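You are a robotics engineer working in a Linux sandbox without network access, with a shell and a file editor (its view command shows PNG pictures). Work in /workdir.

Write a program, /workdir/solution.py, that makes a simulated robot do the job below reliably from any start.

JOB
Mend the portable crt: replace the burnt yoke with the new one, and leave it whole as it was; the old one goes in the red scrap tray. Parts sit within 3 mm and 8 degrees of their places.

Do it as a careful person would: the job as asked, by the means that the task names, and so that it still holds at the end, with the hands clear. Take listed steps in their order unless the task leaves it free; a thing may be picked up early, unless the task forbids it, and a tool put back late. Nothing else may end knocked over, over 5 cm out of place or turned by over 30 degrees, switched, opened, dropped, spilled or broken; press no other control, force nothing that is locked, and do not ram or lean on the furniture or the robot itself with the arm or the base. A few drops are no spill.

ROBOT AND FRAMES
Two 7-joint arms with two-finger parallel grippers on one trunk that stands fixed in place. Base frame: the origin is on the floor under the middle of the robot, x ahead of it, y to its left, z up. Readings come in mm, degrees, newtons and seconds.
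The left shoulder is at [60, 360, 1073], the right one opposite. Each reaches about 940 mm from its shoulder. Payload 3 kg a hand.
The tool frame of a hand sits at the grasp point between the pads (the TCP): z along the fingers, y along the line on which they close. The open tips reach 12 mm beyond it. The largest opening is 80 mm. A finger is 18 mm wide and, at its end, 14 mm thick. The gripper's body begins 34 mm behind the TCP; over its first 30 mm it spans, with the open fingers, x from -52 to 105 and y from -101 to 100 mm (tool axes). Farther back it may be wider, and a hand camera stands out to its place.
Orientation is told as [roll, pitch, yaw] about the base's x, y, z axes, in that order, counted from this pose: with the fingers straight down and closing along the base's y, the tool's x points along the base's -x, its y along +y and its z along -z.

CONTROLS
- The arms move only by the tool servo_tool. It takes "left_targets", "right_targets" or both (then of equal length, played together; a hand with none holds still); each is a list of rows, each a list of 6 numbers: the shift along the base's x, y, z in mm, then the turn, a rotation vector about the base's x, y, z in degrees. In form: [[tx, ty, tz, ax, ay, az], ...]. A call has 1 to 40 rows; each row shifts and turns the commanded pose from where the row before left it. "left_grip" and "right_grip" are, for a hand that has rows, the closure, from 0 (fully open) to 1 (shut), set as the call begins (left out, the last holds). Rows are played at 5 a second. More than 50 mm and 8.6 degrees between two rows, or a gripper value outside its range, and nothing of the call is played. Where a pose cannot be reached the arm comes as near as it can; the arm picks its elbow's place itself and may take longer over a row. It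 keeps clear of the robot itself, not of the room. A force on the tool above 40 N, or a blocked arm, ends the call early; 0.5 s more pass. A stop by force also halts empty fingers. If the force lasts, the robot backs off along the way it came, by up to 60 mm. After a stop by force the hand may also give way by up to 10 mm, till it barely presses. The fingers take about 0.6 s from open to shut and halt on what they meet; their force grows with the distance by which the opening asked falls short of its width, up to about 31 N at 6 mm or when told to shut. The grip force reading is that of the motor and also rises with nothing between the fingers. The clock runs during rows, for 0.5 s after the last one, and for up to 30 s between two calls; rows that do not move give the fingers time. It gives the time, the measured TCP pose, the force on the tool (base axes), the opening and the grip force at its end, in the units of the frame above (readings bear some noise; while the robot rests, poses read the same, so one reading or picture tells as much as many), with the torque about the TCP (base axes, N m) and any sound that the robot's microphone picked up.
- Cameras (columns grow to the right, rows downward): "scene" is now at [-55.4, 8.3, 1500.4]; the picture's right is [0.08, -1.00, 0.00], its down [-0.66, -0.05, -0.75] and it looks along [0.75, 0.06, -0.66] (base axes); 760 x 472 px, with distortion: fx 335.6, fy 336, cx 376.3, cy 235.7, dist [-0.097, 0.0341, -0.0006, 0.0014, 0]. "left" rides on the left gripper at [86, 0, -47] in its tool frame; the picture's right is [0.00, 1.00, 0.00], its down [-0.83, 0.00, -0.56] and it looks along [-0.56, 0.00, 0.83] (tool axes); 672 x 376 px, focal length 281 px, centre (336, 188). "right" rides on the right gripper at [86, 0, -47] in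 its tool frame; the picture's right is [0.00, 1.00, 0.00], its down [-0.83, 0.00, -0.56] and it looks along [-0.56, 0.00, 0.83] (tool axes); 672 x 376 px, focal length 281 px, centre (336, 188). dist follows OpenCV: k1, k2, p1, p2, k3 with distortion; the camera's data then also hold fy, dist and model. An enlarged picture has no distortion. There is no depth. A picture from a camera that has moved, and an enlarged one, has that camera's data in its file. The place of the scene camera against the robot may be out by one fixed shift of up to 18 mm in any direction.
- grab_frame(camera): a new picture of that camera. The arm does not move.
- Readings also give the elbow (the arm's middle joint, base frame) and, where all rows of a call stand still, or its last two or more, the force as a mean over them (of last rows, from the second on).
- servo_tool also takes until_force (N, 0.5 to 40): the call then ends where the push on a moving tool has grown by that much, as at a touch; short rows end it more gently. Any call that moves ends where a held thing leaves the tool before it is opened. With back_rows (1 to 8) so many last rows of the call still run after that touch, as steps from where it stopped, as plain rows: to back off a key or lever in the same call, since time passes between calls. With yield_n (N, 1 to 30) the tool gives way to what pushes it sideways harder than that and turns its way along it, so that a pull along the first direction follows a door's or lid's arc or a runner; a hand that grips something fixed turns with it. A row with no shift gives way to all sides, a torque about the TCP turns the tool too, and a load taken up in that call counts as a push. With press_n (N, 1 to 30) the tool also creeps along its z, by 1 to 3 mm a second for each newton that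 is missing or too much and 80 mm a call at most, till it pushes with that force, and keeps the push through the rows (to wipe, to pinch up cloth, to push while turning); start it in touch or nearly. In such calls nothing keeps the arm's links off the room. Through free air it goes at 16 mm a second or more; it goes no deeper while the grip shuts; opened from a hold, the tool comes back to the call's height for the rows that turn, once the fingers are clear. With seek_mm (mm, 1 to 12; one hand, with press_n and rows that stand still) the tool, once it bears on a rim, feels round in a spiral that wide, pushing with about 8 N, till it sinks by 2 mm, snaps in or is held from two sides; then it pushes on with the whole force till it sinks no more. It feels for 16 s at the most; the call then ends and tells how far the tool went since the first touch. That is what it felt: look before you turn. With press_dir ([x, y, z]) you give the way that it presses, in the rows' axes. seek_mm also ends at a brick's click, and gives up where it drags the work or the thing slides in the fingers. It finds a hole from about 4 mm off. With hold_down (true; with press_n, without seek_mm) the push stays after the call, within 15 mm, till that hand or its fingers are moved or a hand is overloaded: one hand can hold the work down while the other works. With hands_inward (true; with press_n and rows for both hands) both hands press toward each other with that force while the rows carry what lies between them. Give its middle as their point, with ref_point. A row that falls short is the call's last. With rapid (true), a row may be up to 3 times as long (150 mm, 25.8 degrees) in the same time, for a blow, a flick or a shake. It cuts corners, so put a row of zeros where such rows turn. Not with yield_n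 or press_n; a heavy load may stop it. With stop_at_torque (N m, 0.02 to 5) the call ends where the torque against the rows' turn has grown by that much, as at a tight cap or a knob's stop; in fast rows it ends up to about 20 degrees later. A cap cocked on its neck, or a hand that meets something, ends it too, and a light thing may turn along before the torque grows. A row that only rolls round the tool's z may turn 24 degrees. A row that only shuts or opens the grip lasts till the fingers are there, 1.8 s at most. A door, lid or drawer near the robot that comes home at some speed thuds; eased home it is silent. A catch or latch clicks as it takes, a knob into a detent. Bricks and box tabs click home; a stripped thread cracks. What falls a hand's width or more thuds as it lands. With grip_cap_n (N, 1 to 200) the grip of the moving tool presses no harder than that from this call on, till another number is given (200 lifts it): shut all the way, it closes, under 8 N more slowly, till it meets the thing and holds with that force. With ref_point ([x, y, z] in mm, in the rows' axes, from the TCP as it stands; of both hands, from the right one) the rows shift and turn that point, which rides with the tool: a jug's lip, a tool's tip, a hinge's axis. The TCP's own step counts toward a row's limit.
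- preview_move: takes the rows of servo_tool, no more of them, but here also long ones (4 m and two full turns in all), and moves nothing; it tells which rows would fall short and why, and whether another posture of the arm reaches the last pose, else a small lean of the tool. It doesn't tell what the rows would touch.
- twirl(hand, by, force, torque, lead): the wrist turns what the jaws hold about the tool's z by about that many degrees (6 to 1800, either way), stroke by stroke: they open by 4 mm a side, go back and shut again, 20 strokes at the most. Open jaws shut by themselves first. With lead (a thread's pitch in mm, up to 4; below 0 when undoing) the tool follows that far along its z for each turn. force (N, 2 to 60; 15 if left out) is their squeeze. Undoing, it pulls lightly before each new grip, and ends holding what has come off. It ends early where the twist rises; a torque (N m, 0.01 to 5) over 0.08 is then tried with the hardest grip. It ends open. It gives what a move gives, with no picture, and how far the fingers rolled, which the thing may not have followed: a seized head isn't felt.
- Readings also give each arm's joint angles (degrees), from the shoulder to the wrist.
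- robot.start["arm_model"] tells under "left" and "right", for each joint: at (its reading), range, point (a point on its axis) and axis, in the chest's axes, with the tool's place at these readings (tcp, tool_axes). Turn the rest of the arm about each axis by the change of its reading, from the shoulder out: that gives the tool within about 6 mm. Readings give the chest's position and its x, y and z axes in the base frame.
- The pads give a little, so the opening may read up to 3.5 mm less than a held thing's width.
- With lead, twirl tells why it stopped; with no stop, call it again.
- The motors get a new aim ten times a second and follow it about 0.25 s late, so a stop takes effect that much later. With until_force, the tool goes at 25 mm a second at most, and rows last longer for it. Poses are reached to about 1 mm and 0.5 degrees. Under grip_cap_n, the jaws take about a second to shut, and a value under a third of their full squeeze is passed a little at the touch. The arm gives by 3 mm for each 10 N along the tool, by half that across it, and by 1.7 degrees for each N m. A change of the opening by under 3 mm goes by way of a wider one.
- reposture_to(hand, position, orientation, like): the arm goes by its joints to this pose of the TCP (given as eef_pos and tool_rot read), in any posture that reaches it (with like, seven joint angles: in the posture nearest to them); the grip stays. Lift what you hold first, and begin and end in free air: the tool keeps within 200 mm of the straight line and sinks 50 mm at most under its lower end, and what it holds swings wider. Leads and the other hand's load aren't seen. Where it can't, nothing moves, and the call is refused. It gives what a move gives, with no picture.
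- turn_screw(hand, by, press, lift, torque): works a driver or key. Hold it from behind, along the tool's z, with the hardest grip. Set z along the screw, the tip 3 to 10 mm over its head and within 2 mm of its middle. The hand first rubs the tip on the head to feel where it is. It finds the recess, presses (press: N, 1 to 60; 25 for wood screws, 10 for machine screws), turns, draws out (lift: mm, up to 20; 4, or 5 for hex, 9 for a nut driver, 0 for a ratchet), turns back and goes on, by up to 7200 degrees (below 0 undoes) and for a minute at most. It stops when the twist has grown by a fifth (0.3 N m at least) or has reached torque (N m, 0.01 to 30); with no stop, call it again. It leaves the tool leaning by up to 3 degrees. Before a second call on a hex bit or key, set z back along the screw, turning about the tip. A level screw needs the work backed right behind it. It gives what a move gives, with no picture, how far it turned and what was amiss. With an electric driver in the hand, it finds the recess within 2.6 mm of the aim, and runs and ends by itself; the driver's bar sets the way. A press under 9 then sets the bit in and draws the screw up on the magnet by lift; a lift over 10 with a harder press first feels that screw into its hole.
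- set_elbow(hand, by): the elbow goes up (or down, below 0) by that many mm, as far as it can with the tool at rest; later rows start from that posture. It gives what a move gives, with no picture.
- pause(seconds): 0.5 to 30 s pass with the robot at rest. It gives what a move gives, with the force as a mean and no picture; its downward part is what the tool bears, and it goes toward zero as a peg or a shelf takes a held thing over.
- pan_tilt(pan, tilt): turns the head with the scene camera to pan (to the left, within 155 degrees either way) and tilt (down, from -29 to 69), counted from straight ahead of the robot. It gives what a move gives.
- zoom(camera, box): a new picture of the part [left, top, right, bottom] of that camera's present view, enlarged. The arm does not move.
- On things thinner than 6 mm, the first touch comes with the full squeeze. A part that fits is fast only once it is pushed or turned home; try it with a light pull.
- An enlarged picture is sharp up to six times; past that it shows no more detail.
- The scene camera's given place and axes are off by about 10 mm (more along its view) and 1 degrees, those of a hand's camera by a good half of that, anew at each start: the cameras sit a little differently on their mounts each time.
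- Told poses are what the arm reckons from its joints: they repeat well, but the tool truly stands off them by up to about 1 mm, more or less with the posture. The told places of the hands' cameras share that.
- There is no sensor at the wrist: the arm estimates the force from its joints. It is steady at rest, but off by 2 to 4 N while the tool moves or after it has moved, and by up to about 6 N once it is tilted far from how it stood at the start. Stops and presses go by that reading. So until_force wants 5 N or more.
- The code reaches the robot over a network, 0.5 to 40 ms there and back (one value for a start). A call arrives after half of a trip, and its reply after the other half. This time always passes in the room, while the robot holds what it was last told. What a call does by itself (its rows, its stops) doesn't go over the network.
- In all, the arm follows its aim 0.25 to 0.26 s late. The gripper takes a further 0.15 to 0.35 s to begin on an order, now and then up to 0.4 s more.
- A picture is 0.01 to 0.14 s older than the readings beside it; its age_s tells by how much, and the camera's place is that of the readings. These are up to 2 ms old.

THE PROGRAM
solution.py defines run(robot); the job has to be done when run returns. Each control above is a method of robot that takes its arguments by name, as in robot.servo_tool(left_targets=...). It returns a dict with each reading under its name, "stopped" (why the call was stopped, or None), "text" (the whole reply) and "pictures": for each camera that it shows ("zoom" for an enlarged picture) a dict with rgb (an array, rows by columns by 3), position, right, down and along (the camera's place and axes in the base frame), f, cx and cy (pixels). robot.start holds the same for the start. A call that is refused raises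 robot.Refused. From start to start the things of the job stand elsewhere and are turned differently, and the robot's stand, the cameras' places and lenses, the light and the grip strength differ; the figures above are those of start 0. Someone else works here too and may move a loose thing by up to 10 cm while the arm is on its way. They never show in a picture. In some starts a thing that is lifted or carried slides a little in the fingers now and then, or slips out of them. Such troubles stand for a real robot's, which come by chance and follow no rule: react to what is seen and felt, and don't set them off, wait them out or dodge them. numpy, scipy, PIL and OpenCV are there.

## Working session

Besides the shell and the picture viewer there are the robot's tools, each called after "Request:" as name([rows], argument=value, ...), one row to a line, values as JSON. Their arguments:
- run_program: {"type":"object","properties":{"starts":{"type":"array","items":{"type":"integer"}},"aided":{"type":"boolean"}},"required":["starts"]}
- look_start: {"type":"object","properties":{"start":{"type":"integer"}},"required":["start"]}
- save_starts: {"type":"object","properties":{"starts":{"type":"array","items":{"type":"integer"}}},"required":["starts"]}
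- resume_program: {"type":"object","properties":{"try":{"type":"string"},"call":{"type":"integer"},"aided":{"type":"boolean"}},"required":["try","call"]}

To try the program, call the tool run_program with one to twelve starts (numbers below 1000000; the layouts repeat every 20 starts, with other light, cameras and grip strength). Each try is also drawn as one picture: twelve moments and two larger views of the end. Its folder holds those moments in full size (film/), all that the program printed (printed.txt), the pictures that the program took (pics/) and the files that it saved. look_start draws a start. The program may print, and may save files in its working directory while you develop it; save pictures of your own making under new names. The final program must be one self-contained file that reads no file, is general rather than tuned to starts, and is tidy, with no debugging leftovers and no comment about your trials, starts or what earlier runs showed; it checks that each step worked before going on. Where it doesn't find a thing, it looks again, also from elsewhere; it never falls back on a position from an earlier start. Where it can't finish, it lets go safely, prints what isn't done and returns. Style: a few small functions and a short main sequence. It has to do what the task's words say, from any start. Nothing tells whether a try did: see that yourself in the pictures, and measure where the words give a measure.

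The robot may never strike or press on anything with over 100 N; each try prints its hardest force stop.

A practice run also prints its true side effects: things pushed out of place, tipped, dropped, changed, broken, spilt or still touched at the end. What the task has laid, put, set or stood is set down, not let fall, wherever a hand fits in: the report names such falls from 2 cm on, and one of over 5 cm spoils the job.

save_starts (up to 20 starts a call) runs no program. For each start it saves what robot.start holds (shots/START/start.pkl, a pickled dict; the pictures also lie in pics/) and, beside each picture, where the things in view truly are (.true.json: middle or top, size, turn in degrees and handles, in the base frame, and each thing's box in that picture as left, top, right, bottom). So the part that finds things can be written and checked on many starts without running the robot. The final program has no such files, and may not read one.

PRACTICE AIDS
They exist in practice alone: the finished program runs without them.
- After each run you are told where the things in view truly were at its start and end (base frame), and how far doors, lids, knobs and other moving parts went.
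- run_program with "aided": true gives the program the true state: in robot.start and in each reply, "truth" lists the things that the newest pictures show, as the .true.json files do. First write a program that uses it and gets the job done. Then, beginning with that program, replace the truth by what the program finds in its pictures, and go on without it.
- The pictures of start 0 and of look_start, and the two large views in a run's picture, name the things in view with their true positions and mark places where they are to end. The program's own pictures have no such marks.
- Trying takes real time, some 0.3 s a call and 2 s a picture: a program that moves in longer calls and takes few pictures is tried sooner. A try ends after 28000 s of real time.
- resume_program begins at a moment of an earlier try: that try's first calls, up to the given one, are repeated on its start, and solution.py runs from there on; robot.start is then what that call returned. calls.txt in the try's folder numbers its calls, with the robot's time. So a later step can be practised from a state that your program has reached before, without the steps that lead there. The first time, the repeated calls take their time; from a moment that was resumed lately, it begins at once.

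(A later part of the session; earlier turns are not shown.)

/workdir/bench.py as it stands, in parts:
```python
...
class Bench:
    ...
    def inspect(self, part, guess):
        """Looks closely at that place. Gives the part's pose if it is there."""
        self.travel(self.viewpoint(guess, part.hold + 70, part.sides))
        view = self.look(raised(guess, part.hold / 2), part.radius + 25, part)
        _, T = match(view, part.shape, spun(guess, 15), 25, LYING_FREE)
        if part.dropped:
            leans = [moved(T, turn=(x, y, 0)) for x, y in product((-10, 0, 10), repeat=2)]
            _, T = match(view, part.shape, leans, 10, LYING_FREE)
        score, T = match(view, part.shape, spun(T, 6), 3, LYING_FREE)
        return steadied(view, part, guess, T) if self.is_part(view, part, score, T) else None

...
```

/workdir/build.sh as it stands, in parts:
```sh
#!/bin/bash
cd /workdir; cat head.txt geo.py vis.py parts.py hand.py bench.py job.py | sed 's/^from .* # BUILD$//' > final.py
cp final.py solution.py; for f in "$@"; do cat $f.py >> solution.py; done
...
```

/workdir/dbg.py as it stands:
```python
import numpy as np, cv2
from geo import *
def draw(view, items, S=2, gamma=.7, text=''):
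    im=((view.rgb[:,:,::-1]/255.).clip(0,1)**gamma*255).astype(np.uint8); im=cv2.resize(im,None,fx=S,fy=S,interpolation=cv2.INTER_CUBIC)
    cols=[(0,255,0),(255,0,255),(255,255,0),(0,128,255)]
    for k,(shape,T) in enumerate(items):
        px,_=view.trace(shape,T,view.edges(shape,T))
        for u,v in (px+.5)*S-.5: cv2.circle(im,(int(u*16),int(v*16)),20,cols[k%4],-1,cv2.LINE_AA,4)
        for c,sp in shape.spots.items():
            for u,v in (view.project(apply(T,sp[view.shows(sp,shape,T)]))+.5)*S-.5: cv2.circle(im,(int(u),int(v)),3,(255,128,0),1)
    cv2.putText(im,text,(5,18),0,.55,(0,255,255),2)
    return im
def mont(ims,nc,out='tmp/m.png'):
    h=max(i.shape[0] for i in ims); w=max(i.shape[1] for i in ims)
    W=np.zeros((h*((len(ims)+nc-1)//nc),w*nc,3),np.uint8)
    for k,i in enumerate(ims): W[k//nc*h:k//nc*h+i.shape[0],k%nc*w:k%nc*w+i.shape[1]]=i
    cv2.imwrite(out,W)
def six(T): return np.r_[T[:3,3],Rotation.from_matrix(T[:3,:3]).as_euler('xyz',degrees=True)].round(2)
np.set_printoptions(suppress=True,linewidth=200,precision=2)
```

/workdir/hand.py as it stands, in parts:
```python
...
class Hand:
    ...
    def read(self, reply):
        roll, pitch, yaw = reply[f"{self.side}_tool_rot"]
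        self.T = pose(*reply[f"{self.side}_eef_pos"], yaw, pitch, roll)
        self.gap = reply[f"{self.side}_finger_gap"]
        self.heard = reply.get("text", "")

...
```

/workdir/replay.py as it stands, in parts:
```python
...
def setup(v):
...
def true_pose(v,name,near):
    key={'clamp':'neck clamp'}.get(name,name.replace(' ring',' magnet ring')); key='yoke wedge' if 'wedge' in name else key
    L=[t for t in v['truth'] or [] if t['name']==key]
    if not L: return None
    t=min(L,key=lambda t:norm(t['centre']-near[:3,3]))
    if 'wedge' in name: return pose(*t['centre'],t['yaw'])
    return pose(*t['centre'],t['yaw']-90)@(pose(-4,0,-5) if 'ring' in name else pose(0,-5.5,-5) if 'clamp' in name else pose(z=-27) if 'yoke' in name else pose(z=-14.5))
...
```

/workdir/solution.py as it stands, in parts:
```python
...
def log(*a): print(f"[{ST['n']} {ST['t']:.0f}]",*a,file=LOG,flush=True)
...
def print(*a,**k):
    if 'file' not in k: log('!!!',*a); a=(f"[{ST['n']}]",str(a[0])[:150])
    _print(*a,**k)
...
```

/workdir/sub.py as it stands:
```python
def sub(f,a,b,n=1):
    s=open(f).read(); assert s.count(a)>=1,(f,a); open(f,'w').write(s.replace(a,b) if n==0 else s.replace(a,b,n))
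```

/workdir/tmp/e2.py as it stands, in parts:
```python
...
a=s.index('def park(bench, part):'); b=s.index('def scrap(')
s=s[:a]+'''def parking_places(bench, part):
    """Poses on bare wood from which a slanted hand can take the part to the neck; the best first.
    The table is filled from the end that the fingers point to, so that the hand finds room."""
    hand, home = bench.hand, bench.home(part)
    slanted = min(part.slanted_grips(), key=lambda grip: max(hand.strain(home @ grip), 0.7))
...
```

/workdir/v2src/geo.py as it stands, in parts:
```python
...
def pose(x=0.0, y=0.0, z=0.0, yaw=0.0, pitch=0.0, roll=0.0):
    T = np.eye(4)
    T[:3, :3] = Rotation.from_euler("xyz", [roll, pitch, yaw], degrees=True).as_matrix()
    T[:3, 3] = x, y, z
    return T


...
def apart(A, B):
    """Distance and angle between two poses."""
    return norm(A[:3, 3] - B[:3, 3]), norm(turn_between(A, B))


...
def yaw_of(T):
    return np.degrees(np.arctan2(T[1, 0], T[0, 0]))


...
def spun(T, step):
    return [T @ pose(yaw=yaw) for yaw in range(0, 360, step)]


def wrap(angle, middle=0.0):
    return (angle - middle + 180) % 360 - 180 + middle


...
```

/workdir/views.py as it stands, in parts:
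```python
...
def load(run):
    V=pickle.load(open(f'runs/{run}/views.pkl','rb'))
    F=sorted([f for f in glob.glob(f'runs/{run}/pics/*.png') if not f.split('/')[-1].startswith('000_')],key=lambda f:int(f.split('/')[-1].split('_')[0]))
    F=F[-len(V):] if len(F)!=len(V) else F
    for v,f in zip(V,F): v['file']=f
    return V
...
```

View /workdir/tmp/m.png

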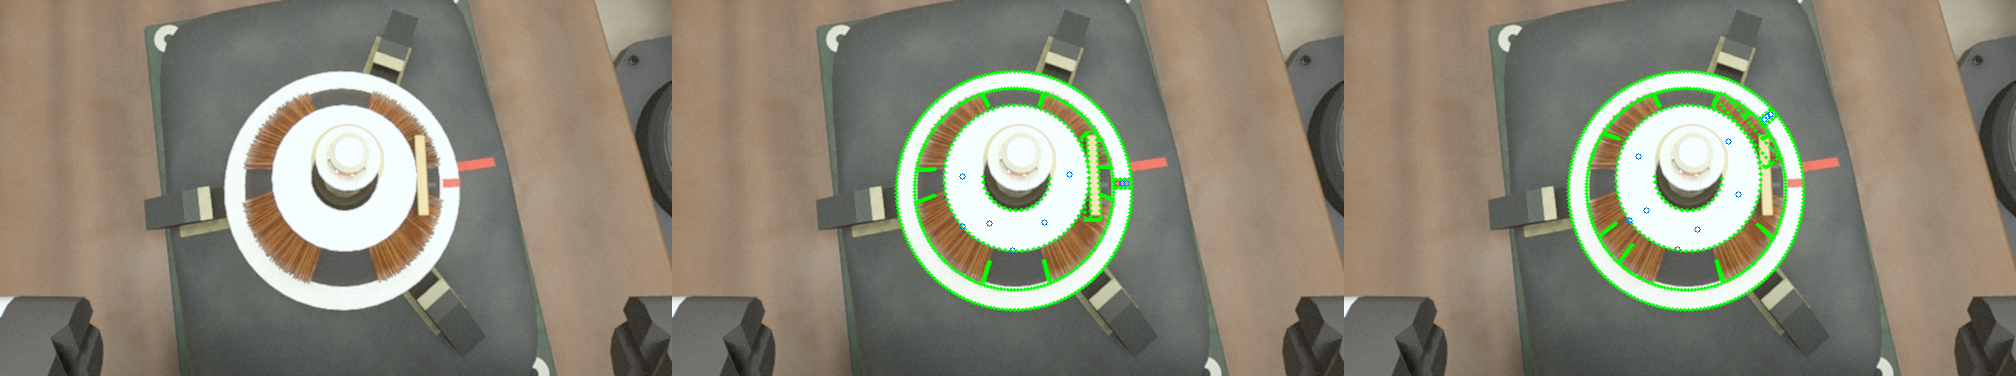

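```bash
cd /workdir && python3 - <<'E'
from sub import sub
sub('bench.py','spun(T, 6), 3','spun(T, round(170 / part.radius)), 3')
E
cat > tmp/reg.py <<'E'
import sys; sys.path.insert(0,'.')
import re,collections
from replay import *
from multiprocessing import Pool
def one(run):
    out=[]; V={v['n']:v for v in load(run)}
    for l in open(f'runs/{run}/log.txt'):
        m=re.search(r'\[(\d+) \d+\] +see (.*) True score ([\d.]+) \[.*?\] \[(.*?)\]',l)
        if not m or V.get(int(m[1]),{'tag':[0]})['tag'][-1]!='inspect': continue
        v=V[int(m[1])]; x=[float(a) for a in m[4].split()]
        if v['tube'] is None: continue
        b=setup(v); p=next(p for p in b.parts if p.name==m[2]); T=b.inspect(p,pose(x[0]+3,x[1]-2,x[2],x[5]+np.random.uniform(0,360),x[4]*0,x[3]*0))
        if T is None: out.append((p.name,99,99)); print(run,v['n'],p.name,x); continue
        G=true_pose(v,p.name,T); out.append((p.name,apart(T,G)[0],abs(wrap(yaw_of(T)-yaw_of(G)))))
    return out
S=collections.defaultdict(list)
for o in sum(Pool(2).map(one,['026_start17','026_start12','024_start114','024_start2','024_start5','024_start0']),[]): S[o[0]].append(o[1:])
for k in S: print(k,len(S[k]),np.max(S[k],axis=0))
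E
time python3 tmp/reg.py; ./build.sh; awk 'length>120{print FILENAME": "FNR": "length}' solution.py; grep -n -i -E 'dev|truth|start [0-9]|TODO|debug' solution.py; python3 - <<'E'
import ast,re
s=open('/workdir/solution.py').read(); t=ast.parse(s)
names=[n.name for n in ast.walk(t) if isinstance(n,(ast.FunctionDef,ast.ClassDef))]+[x.id for n in t.body if isinstance(n,ast.Assign) for x in n.targets if isinstance(x,ast.Name)]+[a.asname or a.name for n in t.body if isinstance(n,(ast.Import,ast.ImportFrom)) for a in n.names]
print('unused:',[n for n in names if len(re.findall(r'\b'+n+r'\b',s))<2])
E
cp solution.py v3_clean.py; mkdir -p v3src; cp geo.py vis.py parts.py hand.py bench.py job.py head.txt v3src/
```

```text
new yoke 33 [3.56 1.31]
socket board 25 [1.58 0.5 ]
white ring 28 [1.24 0.63]
purple ring 29 [1.45 1.94]
yellow ring 31 [1.57 0.81]
clamp 28 [2.92 2.95]
burnt yoke 17 [2.24 0.51]
1334 solution.py
unused: []
real	3m31.034s
user	6m37.311s
sys	0m1.188s
```

Request:
run_program(starts=[124,125,126,127,128,129,130,131,132,133,134,135], aided=false)

```text
start 124: the program ran to its end; ended at 1133 s after 517 calls; force stops 0; side effects: none; picture: runs/027_start124/film.png
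truly, at the start (base frame, mm): new yoke middle [617.0, 354.0, 772.0], turned -108.0 degrees; yoke wedge middle [557.0, -56.0, 853.0], turned -120.0 degrees; yoke wedge middle [655.0, 0.0, 853.0], turned 0.0 degrees; yoke wedge middle [557.0, 56.0, 853.0], turned 120.0 degrees; yellow magnet ring middle [586.0, 0.0, 927.0], turned -90.0 degrees; purple magnet ring middle [586.0, 0.0, 937.0], turned -90.0 degrees; white magnet ring middle [586.0, 0.0, 947.0], turned -90.0 degrees; neck clamp middle [590.0, -6.0, 917.0], turned -90.0 degrees; socket board middle [590.0, 0.0, 979.0], turned -90.0 degrees; burnt yoke middle [590.0, 0.0, 884.0], turned -90.0 degrees; scrap top [631.0, -273.0, 744.0], turned -88.0 degrees; portable tube middle [590.0, 0.0, 862.0], turned -90.0 degrees
truly, at the end (base frame, mm): new yoke middle [591.0, 0.0, 884.0], turned -88.0 degrees; yoke wedge middle [558.0, -57.0, 853.0], turned -119.0 degrees; yoke wedge middle [656.0, 1.0, 853.0], turned 0.0 degrees; yoke wedge middle [557.0, 56.0, 853.0], turned 120.0 degrees; yellow magnet ring middle [587.0, -1.0, 927.0], turned -89.0 degrees; purple magnet ring middle [586.0, -1.0, 937.0], turned -90.0 degrees; white magnet ring middle [586.0, -1.0, 947.0], turned -90.0 degrees; neck clamp middle [590.0, -6.0, 917.0], turned -90.0 degrees; socket board middle [590.0, 0.0, 979.0], turned -90.0 degrees; burnt yoke middle [632.0, -274.0, 771.0], turned -136.0 degrees; scrap top [631.0, -273.0, 744.0], turned -88.0 degrees; yoke board middle [585.0, 275.0, 743.0], turned -108.0 degrees
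The yoke is replaced and the tube is whole again.

start 125: the program ran to its end; ended at 1091 s after 502 calls; force stops 0; side effects: none; picture: runs/027_start125/film.png
truly, at the start (base frame, mm): new yoke middle [666.0, 283.0, 772.0], turned -13.0 degrees; yoke wedge middle [557.0, -106.0, 853.0], turned -120.0 degrees; yoke wedge middle [655.0, -50.0, 853.0], turned 0.0 degrees; yoke wedge middle [557.0, 6.0, 853.0], turned 120.0 degrees; yellow magnet ring middle [586.0, -50.0, 927.0], turned -90.0 degrees; purple magnet ring middle [586.0, -50.0, 937.0], turned -90.0 degrees; white magnet ring middle [586.0, -50.0, 947.0], turned -90.0 degrees; neck clamp middle [590.0, -56.0, 917.0], turned -90.0 degrees; socket board middle [590.0, -50.0, 979.0], turned -90.0 degrees; burnt yoke middle [590.0, -50.0, 884.0], turned -90.0 degrees; scrap top [613.0, -340.0, 744.0], turned -114.0 degrees; yoke board middle [614.0, 216.0, 743.0], turned -96.0 degrees
truly, at the end (base frame, mm): new yoke middle [590.0, -50.0, 884.0], turned -89.0 degrees; yoke wedge middle [557.0, -106.0, 853.0], turned -120.0 degrees; yoke wedge middle [656.0, -51.0, 853.0], turned -1.0 degrees; yoke wedge middle [558.0, 7.0, 853.0], turned 120.0 degrees; yellow magnet ring middle [587.0, -51.0, 927.0], turned -89.0 degrees; purple magnet ring middle [587.0, -51.0, 937.0], turned -89.0 degrees; white magnet ring middle [586.0, -51.0, 947.0], turned -90.0 degrees; neck clamp middle [590.0, -56.0, 917.0], turned -90.0 degrees; socket board middle [590.0, -50.0, 979.0], turned -90.0 degrees; burnt yoke middle [615.0, -340.0, 771.0], turned -128.0 degrees; scrap top [613.0, -340.0, 744.0], turned -114.0 degrees; red scrap tray middle [613.0, -340.0, 756.0], turned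 -114.0 degrees
Trying again: the fingers shut to 0.0 mm, which is not the new yoke.
The yoke is replaced and the tube is whole again.

start 126: the program ran to its end; ended at 1124 s after 513 calls; force stops 0; side effects: none; picture: runs/027_start126/film.png
truly, at the start (base frame, mm): new yoke middle [669.0, 410.0, 772.0], turned -119.0 degrees; yoke wedge middle [657.0, -56.0, 853.0], turned -120.0 degrees; yoke wedge middle [755.0, 0.0, 853.0], turned 0.0 degrees; yoke wedge middle [657.0, 56.0, 853.0], turned 120.0 degrees; yellow magnet ring middle [686.0, 0.0, 927.0], turned -90.0 degrees; purple magnet ring middle [686.0, 0.0, 937.0], turned -90.0 degrees; white magnet ring middle [686.0, 0.0, 947.0], turned -90.0 degrees; neck clamp middle [690.0, -6.0, 917.0], turned -90.0 degrees; socket board middle [690.0, 0.0, 979.0], turned -90.0 degrees; burnt yoke middle [690.0, 0.0, 884.0], turned -90.0 degrees; scrap top [717.0, -332.0, 744.0], turned -91.0 degrees; portable tube middle [690.0, 0.0, 862.0], turned -90.0 degrees
truly, at the end (base frame, mm): new yoke middle [690.0, 0.0, 884.0], turned -89.0 degrees; yoke wedge middle [657.0, -56.0, 853.0], turned -120.0 degrees; yoke wedge middle [755.0, 0.0, 853.0], turned 1.0 degrees; yoke wedge middle [658.0, 55.0, 853.0], turned 121.0 degrees; yellow magnet ring middle [687.0, -1.0, 927.0], turned -90.0 degrees; purple magnet ring middle [687.0, 0.0, 937.0], turned -91.0 degrees; white magnet ring middle [687.0, -1.0, 947.0], turned -91.0 degrees; neck clamp middle [690.0, -6.0, 917.0], turned -90.0 degrees; socket board middle [690.0, 0.0, 979.0], turned -90.0 degrees; burnt yoke middle [715.0, -331.0, 771.0], turned -128.0 degrees; scrap top [717.0, -332.0, 744.0], turned -91.0 degrees
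The yoke is replaced and the tube is whole again.

start 127: the program ran to its end; ended at 1129 s after 512 calls; force stops 0; side effects: none; picture: runs/027_start127/film.png
truly, at the start (base frame, mm): new yoke middle [657.0, 343.0, 773.0], turned 148.0 degrees; yoke wedge middle [607.0, -6.0, 853.0], turned -120.0 degrees; yoke wedge middle [705.0, 50.0, 853.0], turned 0.0 degrees; yoke wedge middle [607.0, 106.0, 853.0], turned 120.0 degrees; yellow magnet ring middle [636.0, 50.0, 927.0], turned -90.0 degrees; purple magnet ring middle [636.0, 50.0, 937.0], turned -90.0 degrees; white magnet ring middle [636.0, 50.0, 947.0], turned -90.0 degrees; neck clamp middle [640.0, 44.0, 917.0], turned -90.0 degrees; socket board middle [640.0, 50.0, 979.0], turned -90.0 degrees; burnt yoke middle [640.0, 50.0, 884.0], turned -90.0 degrees; scrap top [625.0, -265.0, 744.0], turned -71.0 degrees; portable tube middle [640.0, 50.0, 862.0], turned -90.0 degrees; red scrap tray middle [625.0, -265.0, 756.0], turned -71.0 degrees; yoke board middle [683.0, 367.0, 743.0], turned -80.0 degrees
truly, at the end (base frame, mm): new yoke middle [640.0, 50.0, 884.0], turned -90.0 degrees; yoke wedge middle [608.0, -6.0, 853.0], turned -120.0 degrees; yoke wedge middle [705.0, 49.0, 853.0], turned 0.0 degrees; yoke wedge middle [607.0, 107.0, 853.0], turned 121.0 degrees; yellow magnet ring middle [636.0, 49.0, 927.0], turned -90.0 degrees; purple magnet ring middle [636.0, 49.0, 937.0], turned -90.0 degrees; white magnet ring middle [636.0, 49.0, 947.0], turned -90.0 degrees; neck clamp middle [640.0, 44.0, 917.0], turned -90.0 degrees; socket board middle [640.0, 50.0, 979.0], turned -90.0 degrees; burnt yoke middle [625.0, -267.0, 771.0], turned -136.0 degrees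; scrap top [625.0, -265.0, 744.0], turned -71.0 degrees
The yoke is replaced and the tube is whole again.

start 128: the program ran to its end; ended at 1216 s after 541 calls; force stops 0; side effects: none; picture: runs/027_start128/film.png
truly, at the start (base frame, mm): new yoke middle [539.0, 271.0, 773.0], turned -9.0 degrees; yoke wedge middle [557.0, -106.0, 853.0], turned -120.0 degrees; yoke wedge middle [655.0, -50.0, 853.0], turned 0.0 degrees; yoke wedge middle [557.0, 6.0, 853.0], turned 120.0 degrees; yellow magnet ring middle [586.0, -50.0, 927.0], turned -90.0 degrees; purple magnet ring middle [586.0, -50.0, 937.0], turned -90.0 degrees; white magnet ring middle [586.0, -50.0, 947.0], turned -90.0 degrees; neck clamp middle [590.0, -56.0, 917.0], turned -90.0 degrees; socket board middle [590.0, -50.0, 979.0], turned -90.0 degrees; burnt yoke middle [590.0, -50.0, 884.0], turned -90.0 degrees; scrap top [624.0, -351.0, 744.0], turned -58.0 degrees; portable tube middle [590.0, -50.0, 862.0], turned -90.0 degrees; red scrap tray middle [624.0, -351.0, 756.0], turned -58.0 degrees; yoke board middle [567.0, 225.0, 743.0], turned -78.0 degrees
truly, at the end (base frame, mm): new yoke middle [591.0, -50.0, 884.0], turned -90.0 degrees; yoke wedge middle [559.0, -107.0, 853.0], turned -119.0 degrees; yoke wedge middle [655.0, -49.0, 853.0], turned 0.0 degrees; yoke wedge middle [558.0, 6.0, 853.0], turned 120.0 degrees; yellow magnet ring middle [586.0, -51.0, 927.0], turned -90.0 degrees; purple magnet ring middle [587.0, -51.0, 937.0], turned -89.0 degrees; white magnet ring middle [586.0, -51.0, 947.0], turned -90.0 degrees; neck clamp middle [590.0, -56.0, 917.0], turned -90.0 degrees; socket board middle [590.0, -50.0, 979.0], turned -90.0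 degrees; burnt yoke middle [625.0, -351.0, 771.0], turned -129.0 degrees; scrap top [624.0, -351.0, 744.0], turned -58.0 degrees; red scrap tray middle [624.0, -351.0, 756.0], turned -58.0 degrees
Trying again: the yellow ring slipped out of the fingers.
Trying again: the fingers shut to 0.0 mm, which is not the clamp.
The yoke is replaced and the tube is whole again.

start 129: the program ran to its end; ended at 1145 s after 522 calls; force stops 0; side effects: none; picture: runs/027_start129/film.png
truly, at the start (base frame, mm): new yoke middle [612.0, 226.0, 773.0], turned -107.0 degrees; yoke wedge middle [607.0, -56.0, 853.0], turned -120.0 degrees; yoke wedge middle [705.0, 0.0, 853.0], turned 0.0 degrees; yoke wedge middle [607.0, 56.0, 853.0], turned 120.0 degrees; yellow magnet ring middle [636.0, 0.0, 927.0], turned -90.0 degrees; purple magnet ring middle [636.0, 0.0, 937.0], turned -90.0 degrees; white magnet ring middle [636.0, 0.0, 947.0], turned -90.0 degrees; neck clamp middle [640.0, -6.0, 917.0], turned -90.0 degrees; socket board middle [640.0, 0.0, 979.0], turned -90.0 degrees; burnt yoke middle [640.0, 0.0, 884.0], turned -90.0 degrees; scrap top [653.0, -307.0, 744.0], turned -116.0 degrees; yoke board middle [668.0, 257.0, 743.0], turned -91.0 degrees
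truly, at the end (base frame, mm): new yoke middle [640.0, 0.0, 884.0], turned -90.0 degrees; yoke wedge middle [606.0, -57.0, 853.0], turned -120.0 degrees; yoke wedge middle [705.0, -1.0, 853.0], turned -1.0 degrees; yoke wedge middle [608.0, 57.0, 853.0], turned 120.0 degrees; yellow magnet ring middle [637.0, -1.0, 927.0], turned -89.0 degrees; purple magnet ring middle [637.0, -1.0, 937.0], turned -89.0 degrees; white magnet ring middle [636.0, -1.0, 947.0], turned -89.0 degrees; neck clamp middle [640.0, -6.0, 917.0], turned -90.0 degrees; socket board middle [640.0, 0.0, 979.0], turned -90.0 degrees; burnt yoke middle [651.0, -306.0, 771.0], turned -124.0 degrees; scrap top [653.0, -307.0, 744.0], turned -116.0 degrees
The yoke is replaced and the tube is whole again.

start 130: the program ran to its end; ended at 1153 s after 538 calls; force stops 0; side effects: none; picture: runs/027_start130/film.png
truly, at the start (base frame, mm): new yoke middle [570.0, 289.0, 772.0], turned 70.0 degrees; yoke wedge middle [557.0, -56.0, 853.0], turned -120.0 degrees; yoke wedge middle [655.0, 0.0, 853.0], turned 0.0 degrees; yoke wedge middle [557.0, 56.0, 853.0], turned 120.0 degrees; yellow magnet ring middle [586.0, 0.0, 927.0], turned -90.0 degrees; purple magnet ring middle [586.0, 0.0, 937.0], turned -90.0 degrees; white magnet ring middle [586.0, 0.0, 947.0], turned -90.0 degrees; neck clamp middle [590.0, -6.0, 917.0], turned -90.0 degrees; socket board middle [590.0, 0.0, 979.0], turned -90.0 degrees; burnt yoke middle [590.0, 0.0, 884.0], turned -90.0 degrees; scrap top [644.0, -304.0, 744.0], turned -95.0 degrees
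truly, at the end (base frame, mm): new yoke middle [590.0, 0.0, 884.0], turned -89.0 degrees; yoke wedge middle [558.0, -57.0, 853.0], turned -120.0 degrees; yoke wedge middle [655.0, -1.0, 853.0], turned 0.0 degrees; yoke wedge middle [557.0, 56.0, 853.0], turned 120.0 degrees; yellow magnet ring middle [586.0, -1.0, 927.0], turned -90.0 degrees; purple magnet ring middle [586.0, -2.0, 937.0], turned -88.0 degrees; white magnet ring middle [586.0, -1.0, 947.0], turned -90.0 degrees; neck clamp middle [590.0, -6.0, 917.0], turned -90.0 degrees; socket board middle [590.0, 0.0, 979.0], turned -90.0 degrees; burnt yoke middle [642.0, -304.0, 771.0], turned -139.0 degrees; scrap top [644.0, -304.0, 744.0], turned -95.0 degrees
The yoke is replaced and the tube is whole again.

start 131: the program ran to its end; ended at 1120 s after 513 calls; force stops 0; side effects: none; picture: runs/027_start131/film.png
truly, at the start (base frame, mm): new yoke middle [744.0, 358.0, 771.0], turned 64.0 degrees; yoke wedge middle [657.0, -56.0, 853.0], turned -120.0 degrees; yoke wedge middle [755.0, 0.0, 853.0], turned 0.0 degrees; yoke wedge middle [657.0, 56.0, 853.0], turned 120.0 degrees; yellow magnet ring middle [686.0, 0.0, 927.0], turned -90.0 degrees; purple magnet ring middle [686.0, 0.0, 937.0], turned -90.0 degrees; white magnet ring middle [686.0, 0.0, 947.0], turned -90.0 degrees; neck clamp middle [690.0, -6.0, 917.0], turned -90.0 degrees; socket board middle [690.0, 0.0, 979.0], turned -90.0 degrees; burnt yoke middle [690.0, 0.0, 884.0], turned -90.0 degrees; scrap top [725.0, -327.0, 744.0], turned -53.0 degrees; yoke board middle [672.0, 292.0, 743.0], turned -103.0 degrees
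truly, at the end (base frame, mm): new yoke middle [690.0, 0.0, 884.0], turned -89.0 degrees; yoke wedge middle [658.0, -56.0, 853.0], turned -120.0 degrees; yoke wedge middle [755.0, -1.0, 853.0], turned 0.0 degrees; yoke wedge middle [657.0, 56.0, 853.0], turned 120.0 degrees; yellow magnet ring middle [687.0, -1.0, 927.0], turned -90.0 degrees; purple magnet ring middle [687.0, -1.0, 937.0], turned -89.0 degrees; white magnet ring middle [686.0, -1.0, 947.0], turned -90.0 degrees; neck clamp middle [690.0, -6.0, 917.0], turned -90.0 degrees; socket board middle [690.0, 0.0, 979.0], turned -90.0 degrees; burnt yoke middle [725.0, -328.0, 771.0], turned -127.0 degrees; scrap top [725.0, -327.0, 744.0], turned -53.0 degrees
The yoke is replaced and the tube is whole again.

start 132: the program ran to its end; ended at 1051 s after 483 calls; force stops 0; side effects: none; picture: runs/027_start132/film.png
truly, at the start (base frame, mm): new yoke middle [630.0, 348.0, 773.0], turned -70.0 degrees; yoke wedge middle [607.0, -6.0, 853.0], turned -120.0 degrees; yoke wedge middle [705.0, 50.0, 853.0], turned 0.0 degrees; yoke wedge middle [607.0, 106.0, 853.0], turned 120.0 degrees; yellow magnet ring middle [636.0, 50.0, 927.0], turned -90.0 degrees; purple magnet ring middle [636.0, 50.0, 937.0], turned -90.0 degrees; white magnet ring middle [636.0, 50.0, 947.0], turned -90.0 degrees; neck clamp middle [640.0, 44.0, 917.0], turned -90.0 degrees; socket board middle [640.0, 50.0, 979.0], turned -90.0 degrees; burnt yoke middle [640.0, 50.0, 884.0], turned -90.0 degrees; scrap top [721.0, -229.0, 744.0], turned -64.0 degrees; yoke board middle [677.0, 348.0, 743.0], turned -97.0 degrees; portable tube middle [640.0, 50.0, 862.0], turned -90.0 degrees
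truly, at the end (base frame, mm): new yoke middle [640.0, 50.0, 884.0], turned -90.0 degrees; yoke wedge middle [609.0, -7.0, 853.0], turned -119.0 degrees; yoke wedge middle [705.0, 50.0, 853.0], turned 0.0 degrees; yoke wedge middle [607.0, 106.0, 853.0], turned 120.0 degrees; yellow magnet ring middle [636.0, 49.0, 927.0], turned -89.0 degrees; purple magnet ring middle [637.0, 49.0, 937.0], turned -88.0 degrees; white magnet ring middle [636.0, 49.0, 947.0], turned -90.0 degrees; neck clamp middle [640.0, 44.0, 917.0], turned -89.0 degrees; socket board middle [640.0, 50.0, 979.0], turned -90.0 degrees; burnt yoke middle [721.0, -231.0, 771.0], turned -134.0 degrees; scrap top [721.0, -229.0, 744.0], turned -64.0 degrees
The yoke is replaced and the tube is whole again.

start 133: the program ran to its end; ended at 1087 s after 494 calls; force stops 0; side effects: none; picture: runs/027_start133/film.png
truly, at the start (base frame, mm): new yoke middle [643.0, 190.0, 773.0], turned -56.0 degrees; yoke wedge middle [557.0, -156.0, 853.0], turned -120.0 degrees; yoke wedge middle [655.0, -100.0, 853.0], turned 0.0 degrees; yoke wedge middle [557.0, -44.0, 853.0], turned 120.0 degrees; yellow magnet ring middle [586.0, -100.0, 927.0], turned -90.0 degrees; purple magnet ring middle [586.0, -100.0, 937.0], turned -90.0 degrees; white magnet ring middle [586.0, -100.0, 947.0], turned -90.0 degrees; neck clamp middle [590.0, -106.0, 917.0], turned -90.0 degrees; socket board middle [590.0, -100.0, 979.0], turned -90.0 degrees; burnt yoke middle [590.0, -100.0, 884.0], turned -90.0 degrees; scrap top [574.0, -409.0, 744.0], turned -102.0 degrees; yoke board middle [600.0, 187.0, 743.0], turned -81.0 degrees; portable tube middle [590.0, -100.0, 862.0], turned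 -90.0 degrees
truly, at the end (base frame, mm): new yoke middle [590.0, -101.0, 884.0], turned -90.0 degrees; yoke wedge middle [556.0, -157.0, 853.0], turned -120.0 degrees; yoke wedge middle [656.0, -102.0, 853.0], turned -1.0 degrees; yoke wedge middle [558.0, -44.0, 853.0], turned 119.0 degrees; yellow magnet ring middle [586.0, -102.0, 927.0], turned -89.0 degrees; purple magnet ring middle [586.0, -102.0, 937.0], turned -90.0 degrees; white magnet ring middle [587.0, -102.0, 947.0], turned -90.0 degrees; neck clamp middle [590.0, -106.0, 917.0], turned -90.0 degrees; socket board middle [590.0, -101.0, 979.0], turned -90.0 degrees; burnt yoke middle [575.0, -410.0, 771.0], turned -134.0 degrees; scrap top [574.0, -409.0, 744.0], turned -102.0 degrees; red scrap tray middle [574.0, -409.0, 756.0], turned -102.0 degrees
The yoke is replaced and the tube is whole again.

start 134: the program ran to its end; ended at 1153 s after 530 calls; force stops 0; side effects: none; picture: runs/027_start134/film.png
truly, at the start (base frame, mm): new yoke middle [700.0, 283.0, 773.0], turned 33.0 degrees; yoke wedge middle [657.0, -6.0, 853.0], turned -120.0 degrees; yoke wedge middle [755.0, 50.0, 853.0], turned 0.0 degrees; yoke wedge middle [657.0, 106.0, 853.0], turned 120.0 degrees; yellow magnet ring middle [686.0, 50.0, 927.0], turned -90.0 degrees; purple magnet ring middle [686.0, 50.0, 937.0], turned -90.0 degrees; white magnet ring middle [686.0, 50.0, 947.0], turned -90.0 degrees; neck clamp middle [690.0, 44.0, 917.0], turned -90.0 degrees; socket board middle [690.0, 50.0, 979.0], turned -90.0 degrees; burnt yoke middle [690.0, 50.0, 884.0], turned -90.0 degrees; scrap top [729.0, -234.0, 744.0], turned -102.0 degrees
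truly, at the end (base frame, mm): new yoke middle [690.0, 50.0, 884.0], turned -89.0 degrees; yoke wedge middle [658.0, -6.0, 853.0], turned -121.0 degrees; yoke wedge middle [755.0, 49.0, 853.0], turned -1.0 degrees; yoke wedge middle [659.0, 107.0, 853.0], turned 119.0 degrees; yellow magnet ring middle [687.0, 49.0, 927.0], turned -89.0 degrees; purple magnet ring middle [687.0, 49.0, 937.0], turned -89.0 degrees; white magnet ring middle [686.0, 49.0, 947.0], turned -90.0 degrees; neck clamp middle [690.0, 44.0, 917.0], turned -90.0 degrees; socket board middle [690.0, 50.0, 979.0], turned -90.0 degrees; burnt yoke middle [728.0, -234.0, 771.0], turned -120.0 degrees; scrap top [729.0, -234.0, 744.0], turned -102.0 degrees
The yoke is replaced and the tube is whole again.

start 135: the program ran to its end; ended at 1322 s after 583 calls; force stops 0; side effects: none; picture: runs/027_start135/film.png
truly, at the start (base frame, mm): new yoke middle [569.0, 273.0, 773.0], turned -159.0 degrees; yoke wedge middle [557.0, -106.0, 853.0], turned -120.0 degrees; yoke wedge middle [655.0, -50.0, 853.0], turned 0.0 degrees; yoke wedge middle [557.0, 6.0, 853.0], turned 120.0 degrees; yellow magnet ring middle [586.0, -50.0, 927.0], turned -90.0 degrees; purple magnet ring middle [586.0, -50.0, 937.0], turned -90.0 degrees; white magnet ring middle [586.0, -50.0, 947.0], turned -90.0 degrees; neck clamp middle [590.0, -56.0, 917.0], turned -90.0 degrees; socket board middle [590.0, -50.0, 979.0], turned -90.0 degrees; burnt yoke middle [590.0, -50.0, 884.0], turned -90.0 degrees; scrap top [590.0, -344.0, 744.0], turned -74.0 degrees; portable tube middle [590.0, -50.0, 862.0], turned -90.0 degrees; yoke board middle [603.0, 229.0, 743.0], turned -81.0 degrees
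truly, at the end (base frame, mm): new yoke middle [590.0, -50.0, 884.0], turned -89.0 degrees; yoke wedge middle [556.0, -107.0, 853.0], turned -120.0 degrees; yoke wedge middle [656.0, -50.0, 853.0], turned 2.0 degrees; yoke wedge middle [557.0, 6.0, 853.0], turned 120.0 degrees; yellow magnet ring middle [586.0, -51.0, 927.0], turned -90.0 degrees; purple magnet ring middle [587.0, -51.0, 937.0], turned -89.0 degrees; white magnet ring middle [586.0, -51.0, 947.0], turned -90.0 degrees; neck clamp middle [590.0, -56.0, 917.0], turned -90.0 degrees; socket board middle [590.0, -50.0, 979.0], turned -90.0 degrees; burnt yoke middle [589.0, -345.0, 771.0], turned -129.0 degrees; scrap top [590.0, -344.0, 744.0], turned -74.0 degrees; red scrap tray middle [590.0, -344.0, 756.0], turned -74.0 degrees
Trying again: the new yoke slipped out of the fingers.
The yoke is replaced and the tube is whole again.
```

```bash
cd /workdir && cmp solution.py v3_clean.py && echo same && wc -l solution.py && python3 -m py_compile solution.py && echo compiled; ls runs | grep 027; for s in 125 128 135; do echo "== $s"; cat runs/027_start$s/printed.txt; done; cat pv.py; ls runs/027_start125 runs/027_start125/pics | head -150
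```

```text
same
1334 solution.py
compiled
027_start124
027_start125
027_start126
027_start127
027_start128
027_start129
027_start130
027_start131
027_start132
027_start133
027_start134
027_start135
== 125
Trying again: the fingers shut to 0.0 mm, which is not the new yoke.
The yoke is replaced and the tube is whole again.
== 128
Trying again: the yellow ring slipped out of the fingers.
Trying again: the fingers shut to 0.0 mm, which is not the clamp.
The yoke is replaced and the tube is whole again.
== 135
Trying again: the new yoke slipped out of the fingers.
The yoke is replaced and the tube is whole again.
# pv.py RUN ncols a b [kind] : montage of an unaided run's pictures numbered a..b
import cv2,json,sys,glob,os,numpy as np
from dbg import *
run,nc,a,b=sys.argv[1],*map(int,sys.argv[2:5]); ims=[]
sc=float(sys.argv[5]) if len(sys.argv)>5 else 1
for f in sorted(glob.glob(f'runs/{run}/pics/*.png')):
    n=int(os.path.basename(f).split('_')[0])
    if a<=n<=b:
        im=cv2.imread(f); im=((im/255)**.75*255).astype(np.uint8); im=cv2.resize(im,None,fx=sc,fy=sc,interpolation=cv2.INTER_AREA); j=json.load(open(f[:-3]+'json'))
        cv2.putText(im,f"{n} {np.round(j['position']).astype(int)}",(5,18),0,.55,(0,255,255),2); ims.append(im)
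mont(ims,nc)
runs/027_start125:
calls.txt
film
film.png
pics
printed.txt
solution.py

runs/027_start125/pics:
000_left.json
000_left.png
000_right.json
000_right.png
000_scene.json
000_scene.png
002_zoom.json
002_zoom.png
008_zoom.json
008_zoom.png
013_left.json
013_left.png
016_zoom.json
016_zoom.png
018_zoom.json
018_zoom.png
021_zoom.json
021_zoom.png
027_zoom.json
027_zoom.png
029_zoom.json
029_zoom.png
036_left.json
036_left.png
040_left.json
040_left.png
043_zoom.json
043_zoom.png
050_left.json
050_left.png
053_zoom.json
053_zoom.png
076_zoom.json
076_zoom.png
082_left.json
082_left.png
085_zoom.json
085_zoom.png
107_zoom.json
107_zoom.png
113_left.json
113_left.png
116_zoom.json
116_zoom.png
140_zoom.json
140_zoom.png
146_left.json
146_left.png
149_zoom.json
149_zoom.png
170_zoom.json
170_zoom.png
175_left.json
175_left.png
179_zoom.json
179_zoom.png
198_zoom.json
198_zoom.png
202_zoom.json
202_zoom.png
203_zoom.json
203_zoom.png
215_zoom.json
215_zoom.png
216_zoom.json
216_zoom.png
221_zoom.json
221_zoom.png
222_zoom.json
222_zoom.png
235_zoom.json
235_zoom.png
236_zoom.json
236_zoom.png
238_zoom.json
238_zoom.png
239_zoom.json
239_zoom.png
251_zoom.json
251_zoom.png
252_zoom.json
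252_zoom.png
258_right.json
258_right.png
260_right.json
260_right.png
263_zoom.json
263_zoom.png
281_zoom.json
281_zoom.png
284_right.json
284_right.png
286_right.json
286_right.png
294_left.json
294_left.png
297_zoom.json
297_zoom.png
312_left.json
312_left.png
315_zoom.json
315_zoom.png
327_zoom.json
327_zoom.png
328_zoom.json
328_zoom.png
339_zoom.json
339_zoom.png
340_zoom.json
340_zoom.png
342_zoom.json
342_zoom.png
343_zoom.json
343_zoom.png
358_zoom.json
358_zoom.png
359_zoom.json
359_zoom.png
364_zoom.json
364_zoom.png
365_zoom.json
365_zoom.png
377_zoom.json
377_zoom.png
378_zoom.json
378_zoom.png
380_zoom.json
380_zoom.png
381_zoom.json
381_zoom.png
395_zoom.json
395_zoom.png
396_zoom.json
396_zoom.png
403_left.json
403_left.png
406_zoom.json
406_zoom.png
419_zoom.json
419_zoom.png
420_zoom.json
```

```bash
cd /workdir && grep -n -i -E "open\(|imwrite|pickle|truth|aided|start [0-9]|trial|debug|np\.load|np\.save" solution.py; sed -n 1,60p solution.py; tail -70 solution.py
```

```text
"""Replaces the burnt yoke of a portable CRT.

The socket board, the three magnet rings and the clamp are taken off the neck and set on the table,
the wedges are drawn back, the burnt yoke goes into the scrap tray, and all is put together again
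around the new yoke. Things are found by fitting their edges to the pictures of the hands' cameras.
A hand's pose is the frame that its roll, pitch and yaw tell: z away from the fingertips, the camera at -x.
"""
from contextlib import suppress
from dataclasses import dataclass
from functools import lru_cache, partial
from itertools import product
from operator import itemgetter

import cv2
import numpy as np
from numpy.linalg import inv, norm
from scipy.ndimage import maximum_filter1d
from scipy.spatial import ConvexHull
from scipy.spatial.transform import Rotation

# ---------------------------------------------------------------- poses (4 x 4, mm and degrees)


def pose(x=0.0, y=0.0, z=0.0, yaw=0.0, pitch=0.0, roll=0.0):
    T = np.eye(4)
    T[:3, :3] = Rotation.from_euler("xyz", [roll, pitch, yaw], degrees=True).as_matrix()
    T[:3, 3] = x, y, z
    return T


def moved(T, shift=(0, 0, 0), turn=(0, 0, 0)):
    """T shifted along the base's axes and turned about its own origin."""
    T = T.copy()
    T[:3, :3] = Rotation.from_rotvec(turn, degrees=True).as_matrix() @ T[:3, :3]
    T[:3, 3] += shift
    return T


def raised(T, dz):
    return moved(T, (0, 0, dz))


def at_height(T, z):
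    return raised(T, z - T[2, 3])


def apply(T, points):
    return np.asarray(points) @ T[:3, :3].T + T[:3, 3]


def turn_between(A, B):
    return Rotation.from_matrix(B[:3, :3] @ A[:3, :3].T).as_rotvec(degrees=True)


def apart(A, B):
    """Distance and angle between two poses."""
    return norm(A[:3, 3] - B[:3, 3]), norm(turn_between(A, B))


def close_to(A, B, mm, degrees):
    hand.grasp(wedge)
    hand.grip[1, 3] = 0  # the fingers have pushed the wedge to their middle
    hand.place(raised(goal, 0.5) @ hand.grip, step=1, feel=12)
    hand.set_gap(wedge.width + 22)
    hand.move(beside, raised(beside, 70), step=10)


def shift_wedge(bench, wedge, offset, within):
    """Slides a wedge to that offset from its seat, making up for each miss, till a look shows it there."""
    bench.use(bench.left if wedge.T[1, 3] > 0 else bench.right)
    aim, sides = None, TURNS
    for attempt in range(TRIES):
        try:
            bench.hand.set_gap(80)
            bench.travel(bench.viewpoint(bench.tube, NECK_TOP + 45, sides))
            bench.measure_tube()
            bench.measure_wedge(wedge)
            now = inv(bench.home(wedge)) @ wedge.T
            if close_to(now, offset, within + 0.2 * attempt, 4):
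                return
            aim = offset if aim is None or not close_to(now, offset, 4, 8) else aim @ inv(now) @ offset
            slide(bench, wedge, bench.home(wedge) @ aim)
        except Mishap as mishap:
            print(f"Trying again: {mishap}.")
            with suppress(Mishap):
                let_go(bench)
            bench.withdraw()
            sides = np.roll(sides, 2)
    raise Failure(f"the {wedge.name} could not be slid to its place")


def steps(bench):
    left, right = bench.left, bench.right
    for part in reversed(bench.stack):
        yield f"take off the {part.name}", partial(bring, bench, left, part, park, is_off)
    for wedge in bench.wedges:
        yield f"draw back the {wedge.name}", partial(shift_wedge, bench, wedge, WEDGE_DRAWN, 2.6)
    yield "scrap the burnt yoke", partial(bring, bench, right, bench.burnt, scrap, is_scrapped)
    yield "fit the new yoke", partial(bring, bench, left, bench.new, mount, is_seated)
    for wedge in bench.wedges:
        yield f"push in the {wedge.name}", partial(shift_wedge, bench, wedge, pose(), 1.4)
    for part in bench.stack:
        yield f"put back the {part.name}", partial(bring, bench, left, part, mount, is_seated)


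def finish(bench):
    """Sets down whatever is still held and takes the hand away."""
    hand = bench.hand
    with suppress(Mishap, hand.robot.Refused):
        if hand.part:
            park(bench, hand.part)
    with suppress(Mishap, hand.robot.Refused):
        if hand.part:
            hand.move(at_height(hand.T, bench.table), step=2, feel=8)
            let_go(bench)
    with suppress(hand.robot.Refused):
        bench.withdraw()


def run(robot):
    bench = Bench(robot)
    to_do = [("find the tube and the new yoke", partial(get_to_know, bench)), *steps(bench)]
    try:
        while to_do:
            to_do[0][1]()
            del to_do[0]
        print("The yoke is replaced and the tube is whole again.")
    except Exception as trouble:
        print(f"Stopped: {trouble}. Not done: {'; '.join(name for name, _ in to_do)}.")
    finish(bench)
```

```bash
cd /workdir && cut -c1-170 runs/027_start125/calls.txt | sed -n 286,325p; python3 pv.py 027_start125 2 294 315 0.9 && cp tmp/m.png tmp/m125.png; ls runs/027_start128/pics | grep png | tr '\n' ' '; cut -c1-150 runs/027_start128/calls.txt | head -5
```

```text
286 646.0 s servo_tool
287 646.9 s servo_tool
288 655.4 s servo_tool
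289 656.4 s servo_tool
290 658.3 s servo_tool
291 660.8 s servo_tool
292 662.0 s servo_tool
293 663.7 s servo_tool
294 665.3 s servo_tool
295 665.3 s zoom
296 669.8 s zoom
297 672.2 s servo_tool
298 672.2 s zoom
299 673.1 s zoom
300 675.3 s servo_tool
301 681.0 s servo_tool
302 684.5 s servo_tool
303 686.6 s servo_tool
304 688.5 s servo_tool
305 691.2 s servo_tool
306 692.2 s servo_tool
307 693.3 s servo_tool
308 694.4 s servo_tool
309 696.1 s servo_tool
310 698.6 s servo_tool
311 700.4 s servo_tool
312 706.0 s servo_tool
313 706.0 s zoom
314 707.0 s zoom
315 714.1 s servo_tool
316 715.0 s reposture_to
317 717.1 s servo_tool
318 724.1 s servo_tool
319 724.1 s zoom
320 724.9 s zoom
321 726.9 s servo_tool
322 729.6 s servo_tool
323 733.3 s servo_tool
324 735.4 s servo_tool
325 737.1 s servo_tool
000_left.png 000_right.png 000_scene.png 002_zoom.png 008_zoom.png 013_left.png 016_zoom.png 018_zoom.png 021_zoom.png 027_zoom.png 029_zoom.png 036_left.png 040_left.png 043_zoom.png 050_left.png 053_zoom.png 076_zoom.png 082_left.png 085_zoom.png 107_zoom.png 113_left.png 116_zoom.png 137_zoom.png 143_left.png 146_zoom.png 167_left.png 170_left.png 173_zoom.png 178_left.png 182_zoom.png 205_zoom.png 207_zoom.png 208_zoom.png 221_zoom.png 222_zoom.png 227_zoom.png 228_zoom.png 240_zoom.png 241_zoom.png 243_zoom.png 244_zoom.png 256_zoom.png 257_zoom.png 263_right.png 265_right.png 268_zoom.png 286_zoom.png 289_right.png 291_right.png 299_left.png 302_zoom.png 317_zoom.png 318_zoom.png 328_zoom.png 329_zoom.png 332_zoom.png 333_zoom.png 344_zoom.png 345_zoom.png 357_zoom.png 358_zoom.png 364_zoom.png 365_zoom.png 379_zoom.png 380_zoom.png 392_zoom.png 393_zoom.png 395_zoom.png 396_zoom.png 409_zoom.png 410_zoom.png 417_left.png 420_zoom.png 437_left.png 440_zoom.png 455_zoom.png 456_zoom.png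 465_zoom.png 466_zoom.png 471_left.png 475_zoom.png 486_zoom.png 487_zoom.png 495_zoom.png 496_zoom.png 502_left.png 505_zoom.png 516_zoom.png 517_zoom.png 525_zoom.png 526_zoom.png 532_left.png 535_zoom.png 547_zoom.png 548_zoom.png 558_zoom.png 559_zoom.png 565_left.png 568_zoom.png 580_zoom.png 581_zoom.png 592_zoom.png 593_zoom.png 1 4.7 s servo_tool
2 4.7 s zoom
3 9.2 s servo_tool
4 10.0 s reposture_to
5 14.6 s servo_tool
```

View /workdir/runs/027_start128/film.png

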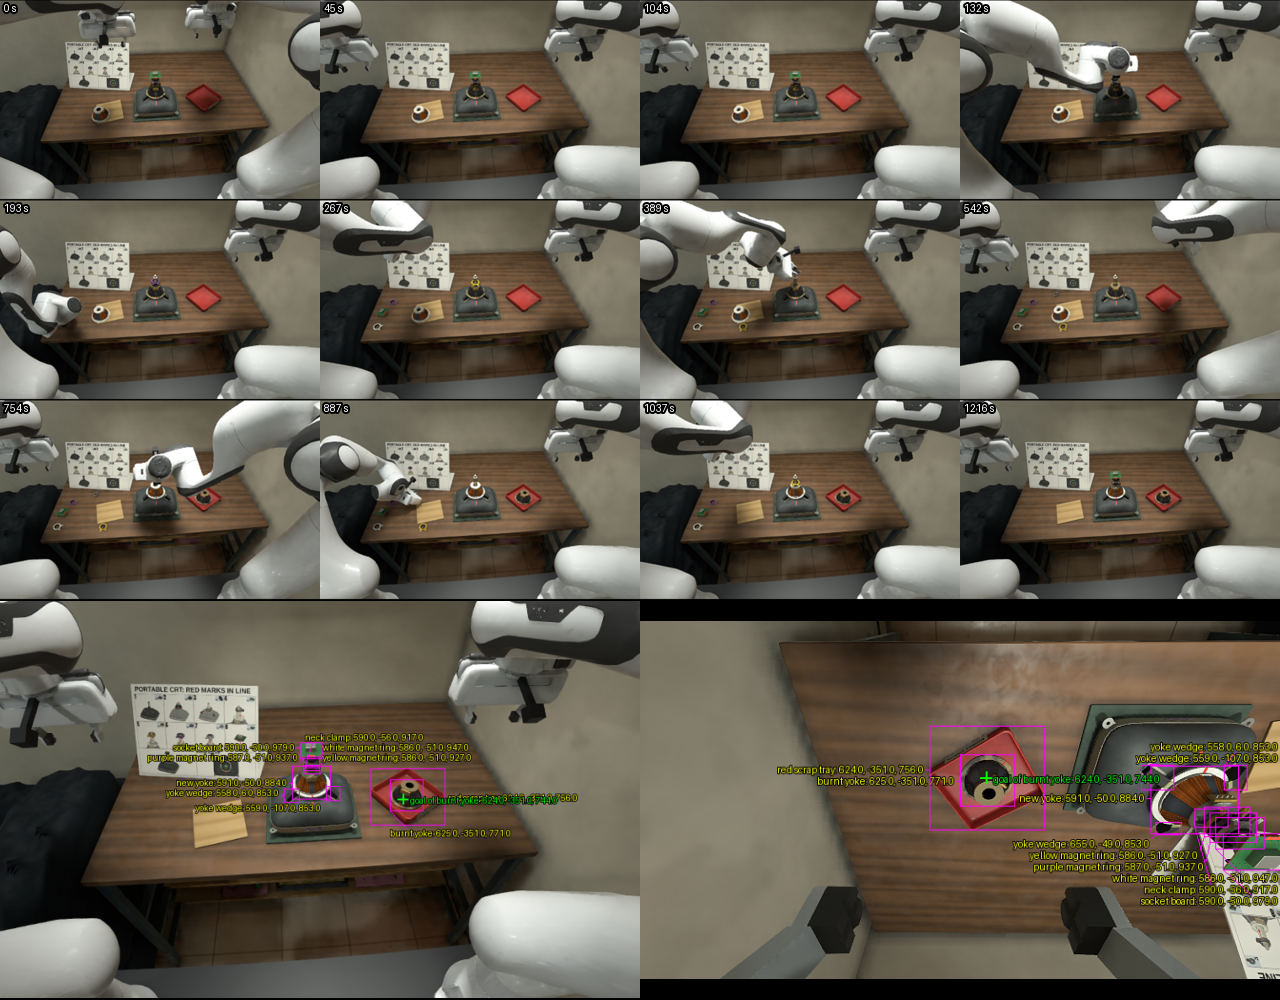

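```bash
cd /workdir && python3 pv.py 027_start128 2 417 440 0.9 && cp tmp/m.png tmp/m128.png
```

```text
(no output)
```

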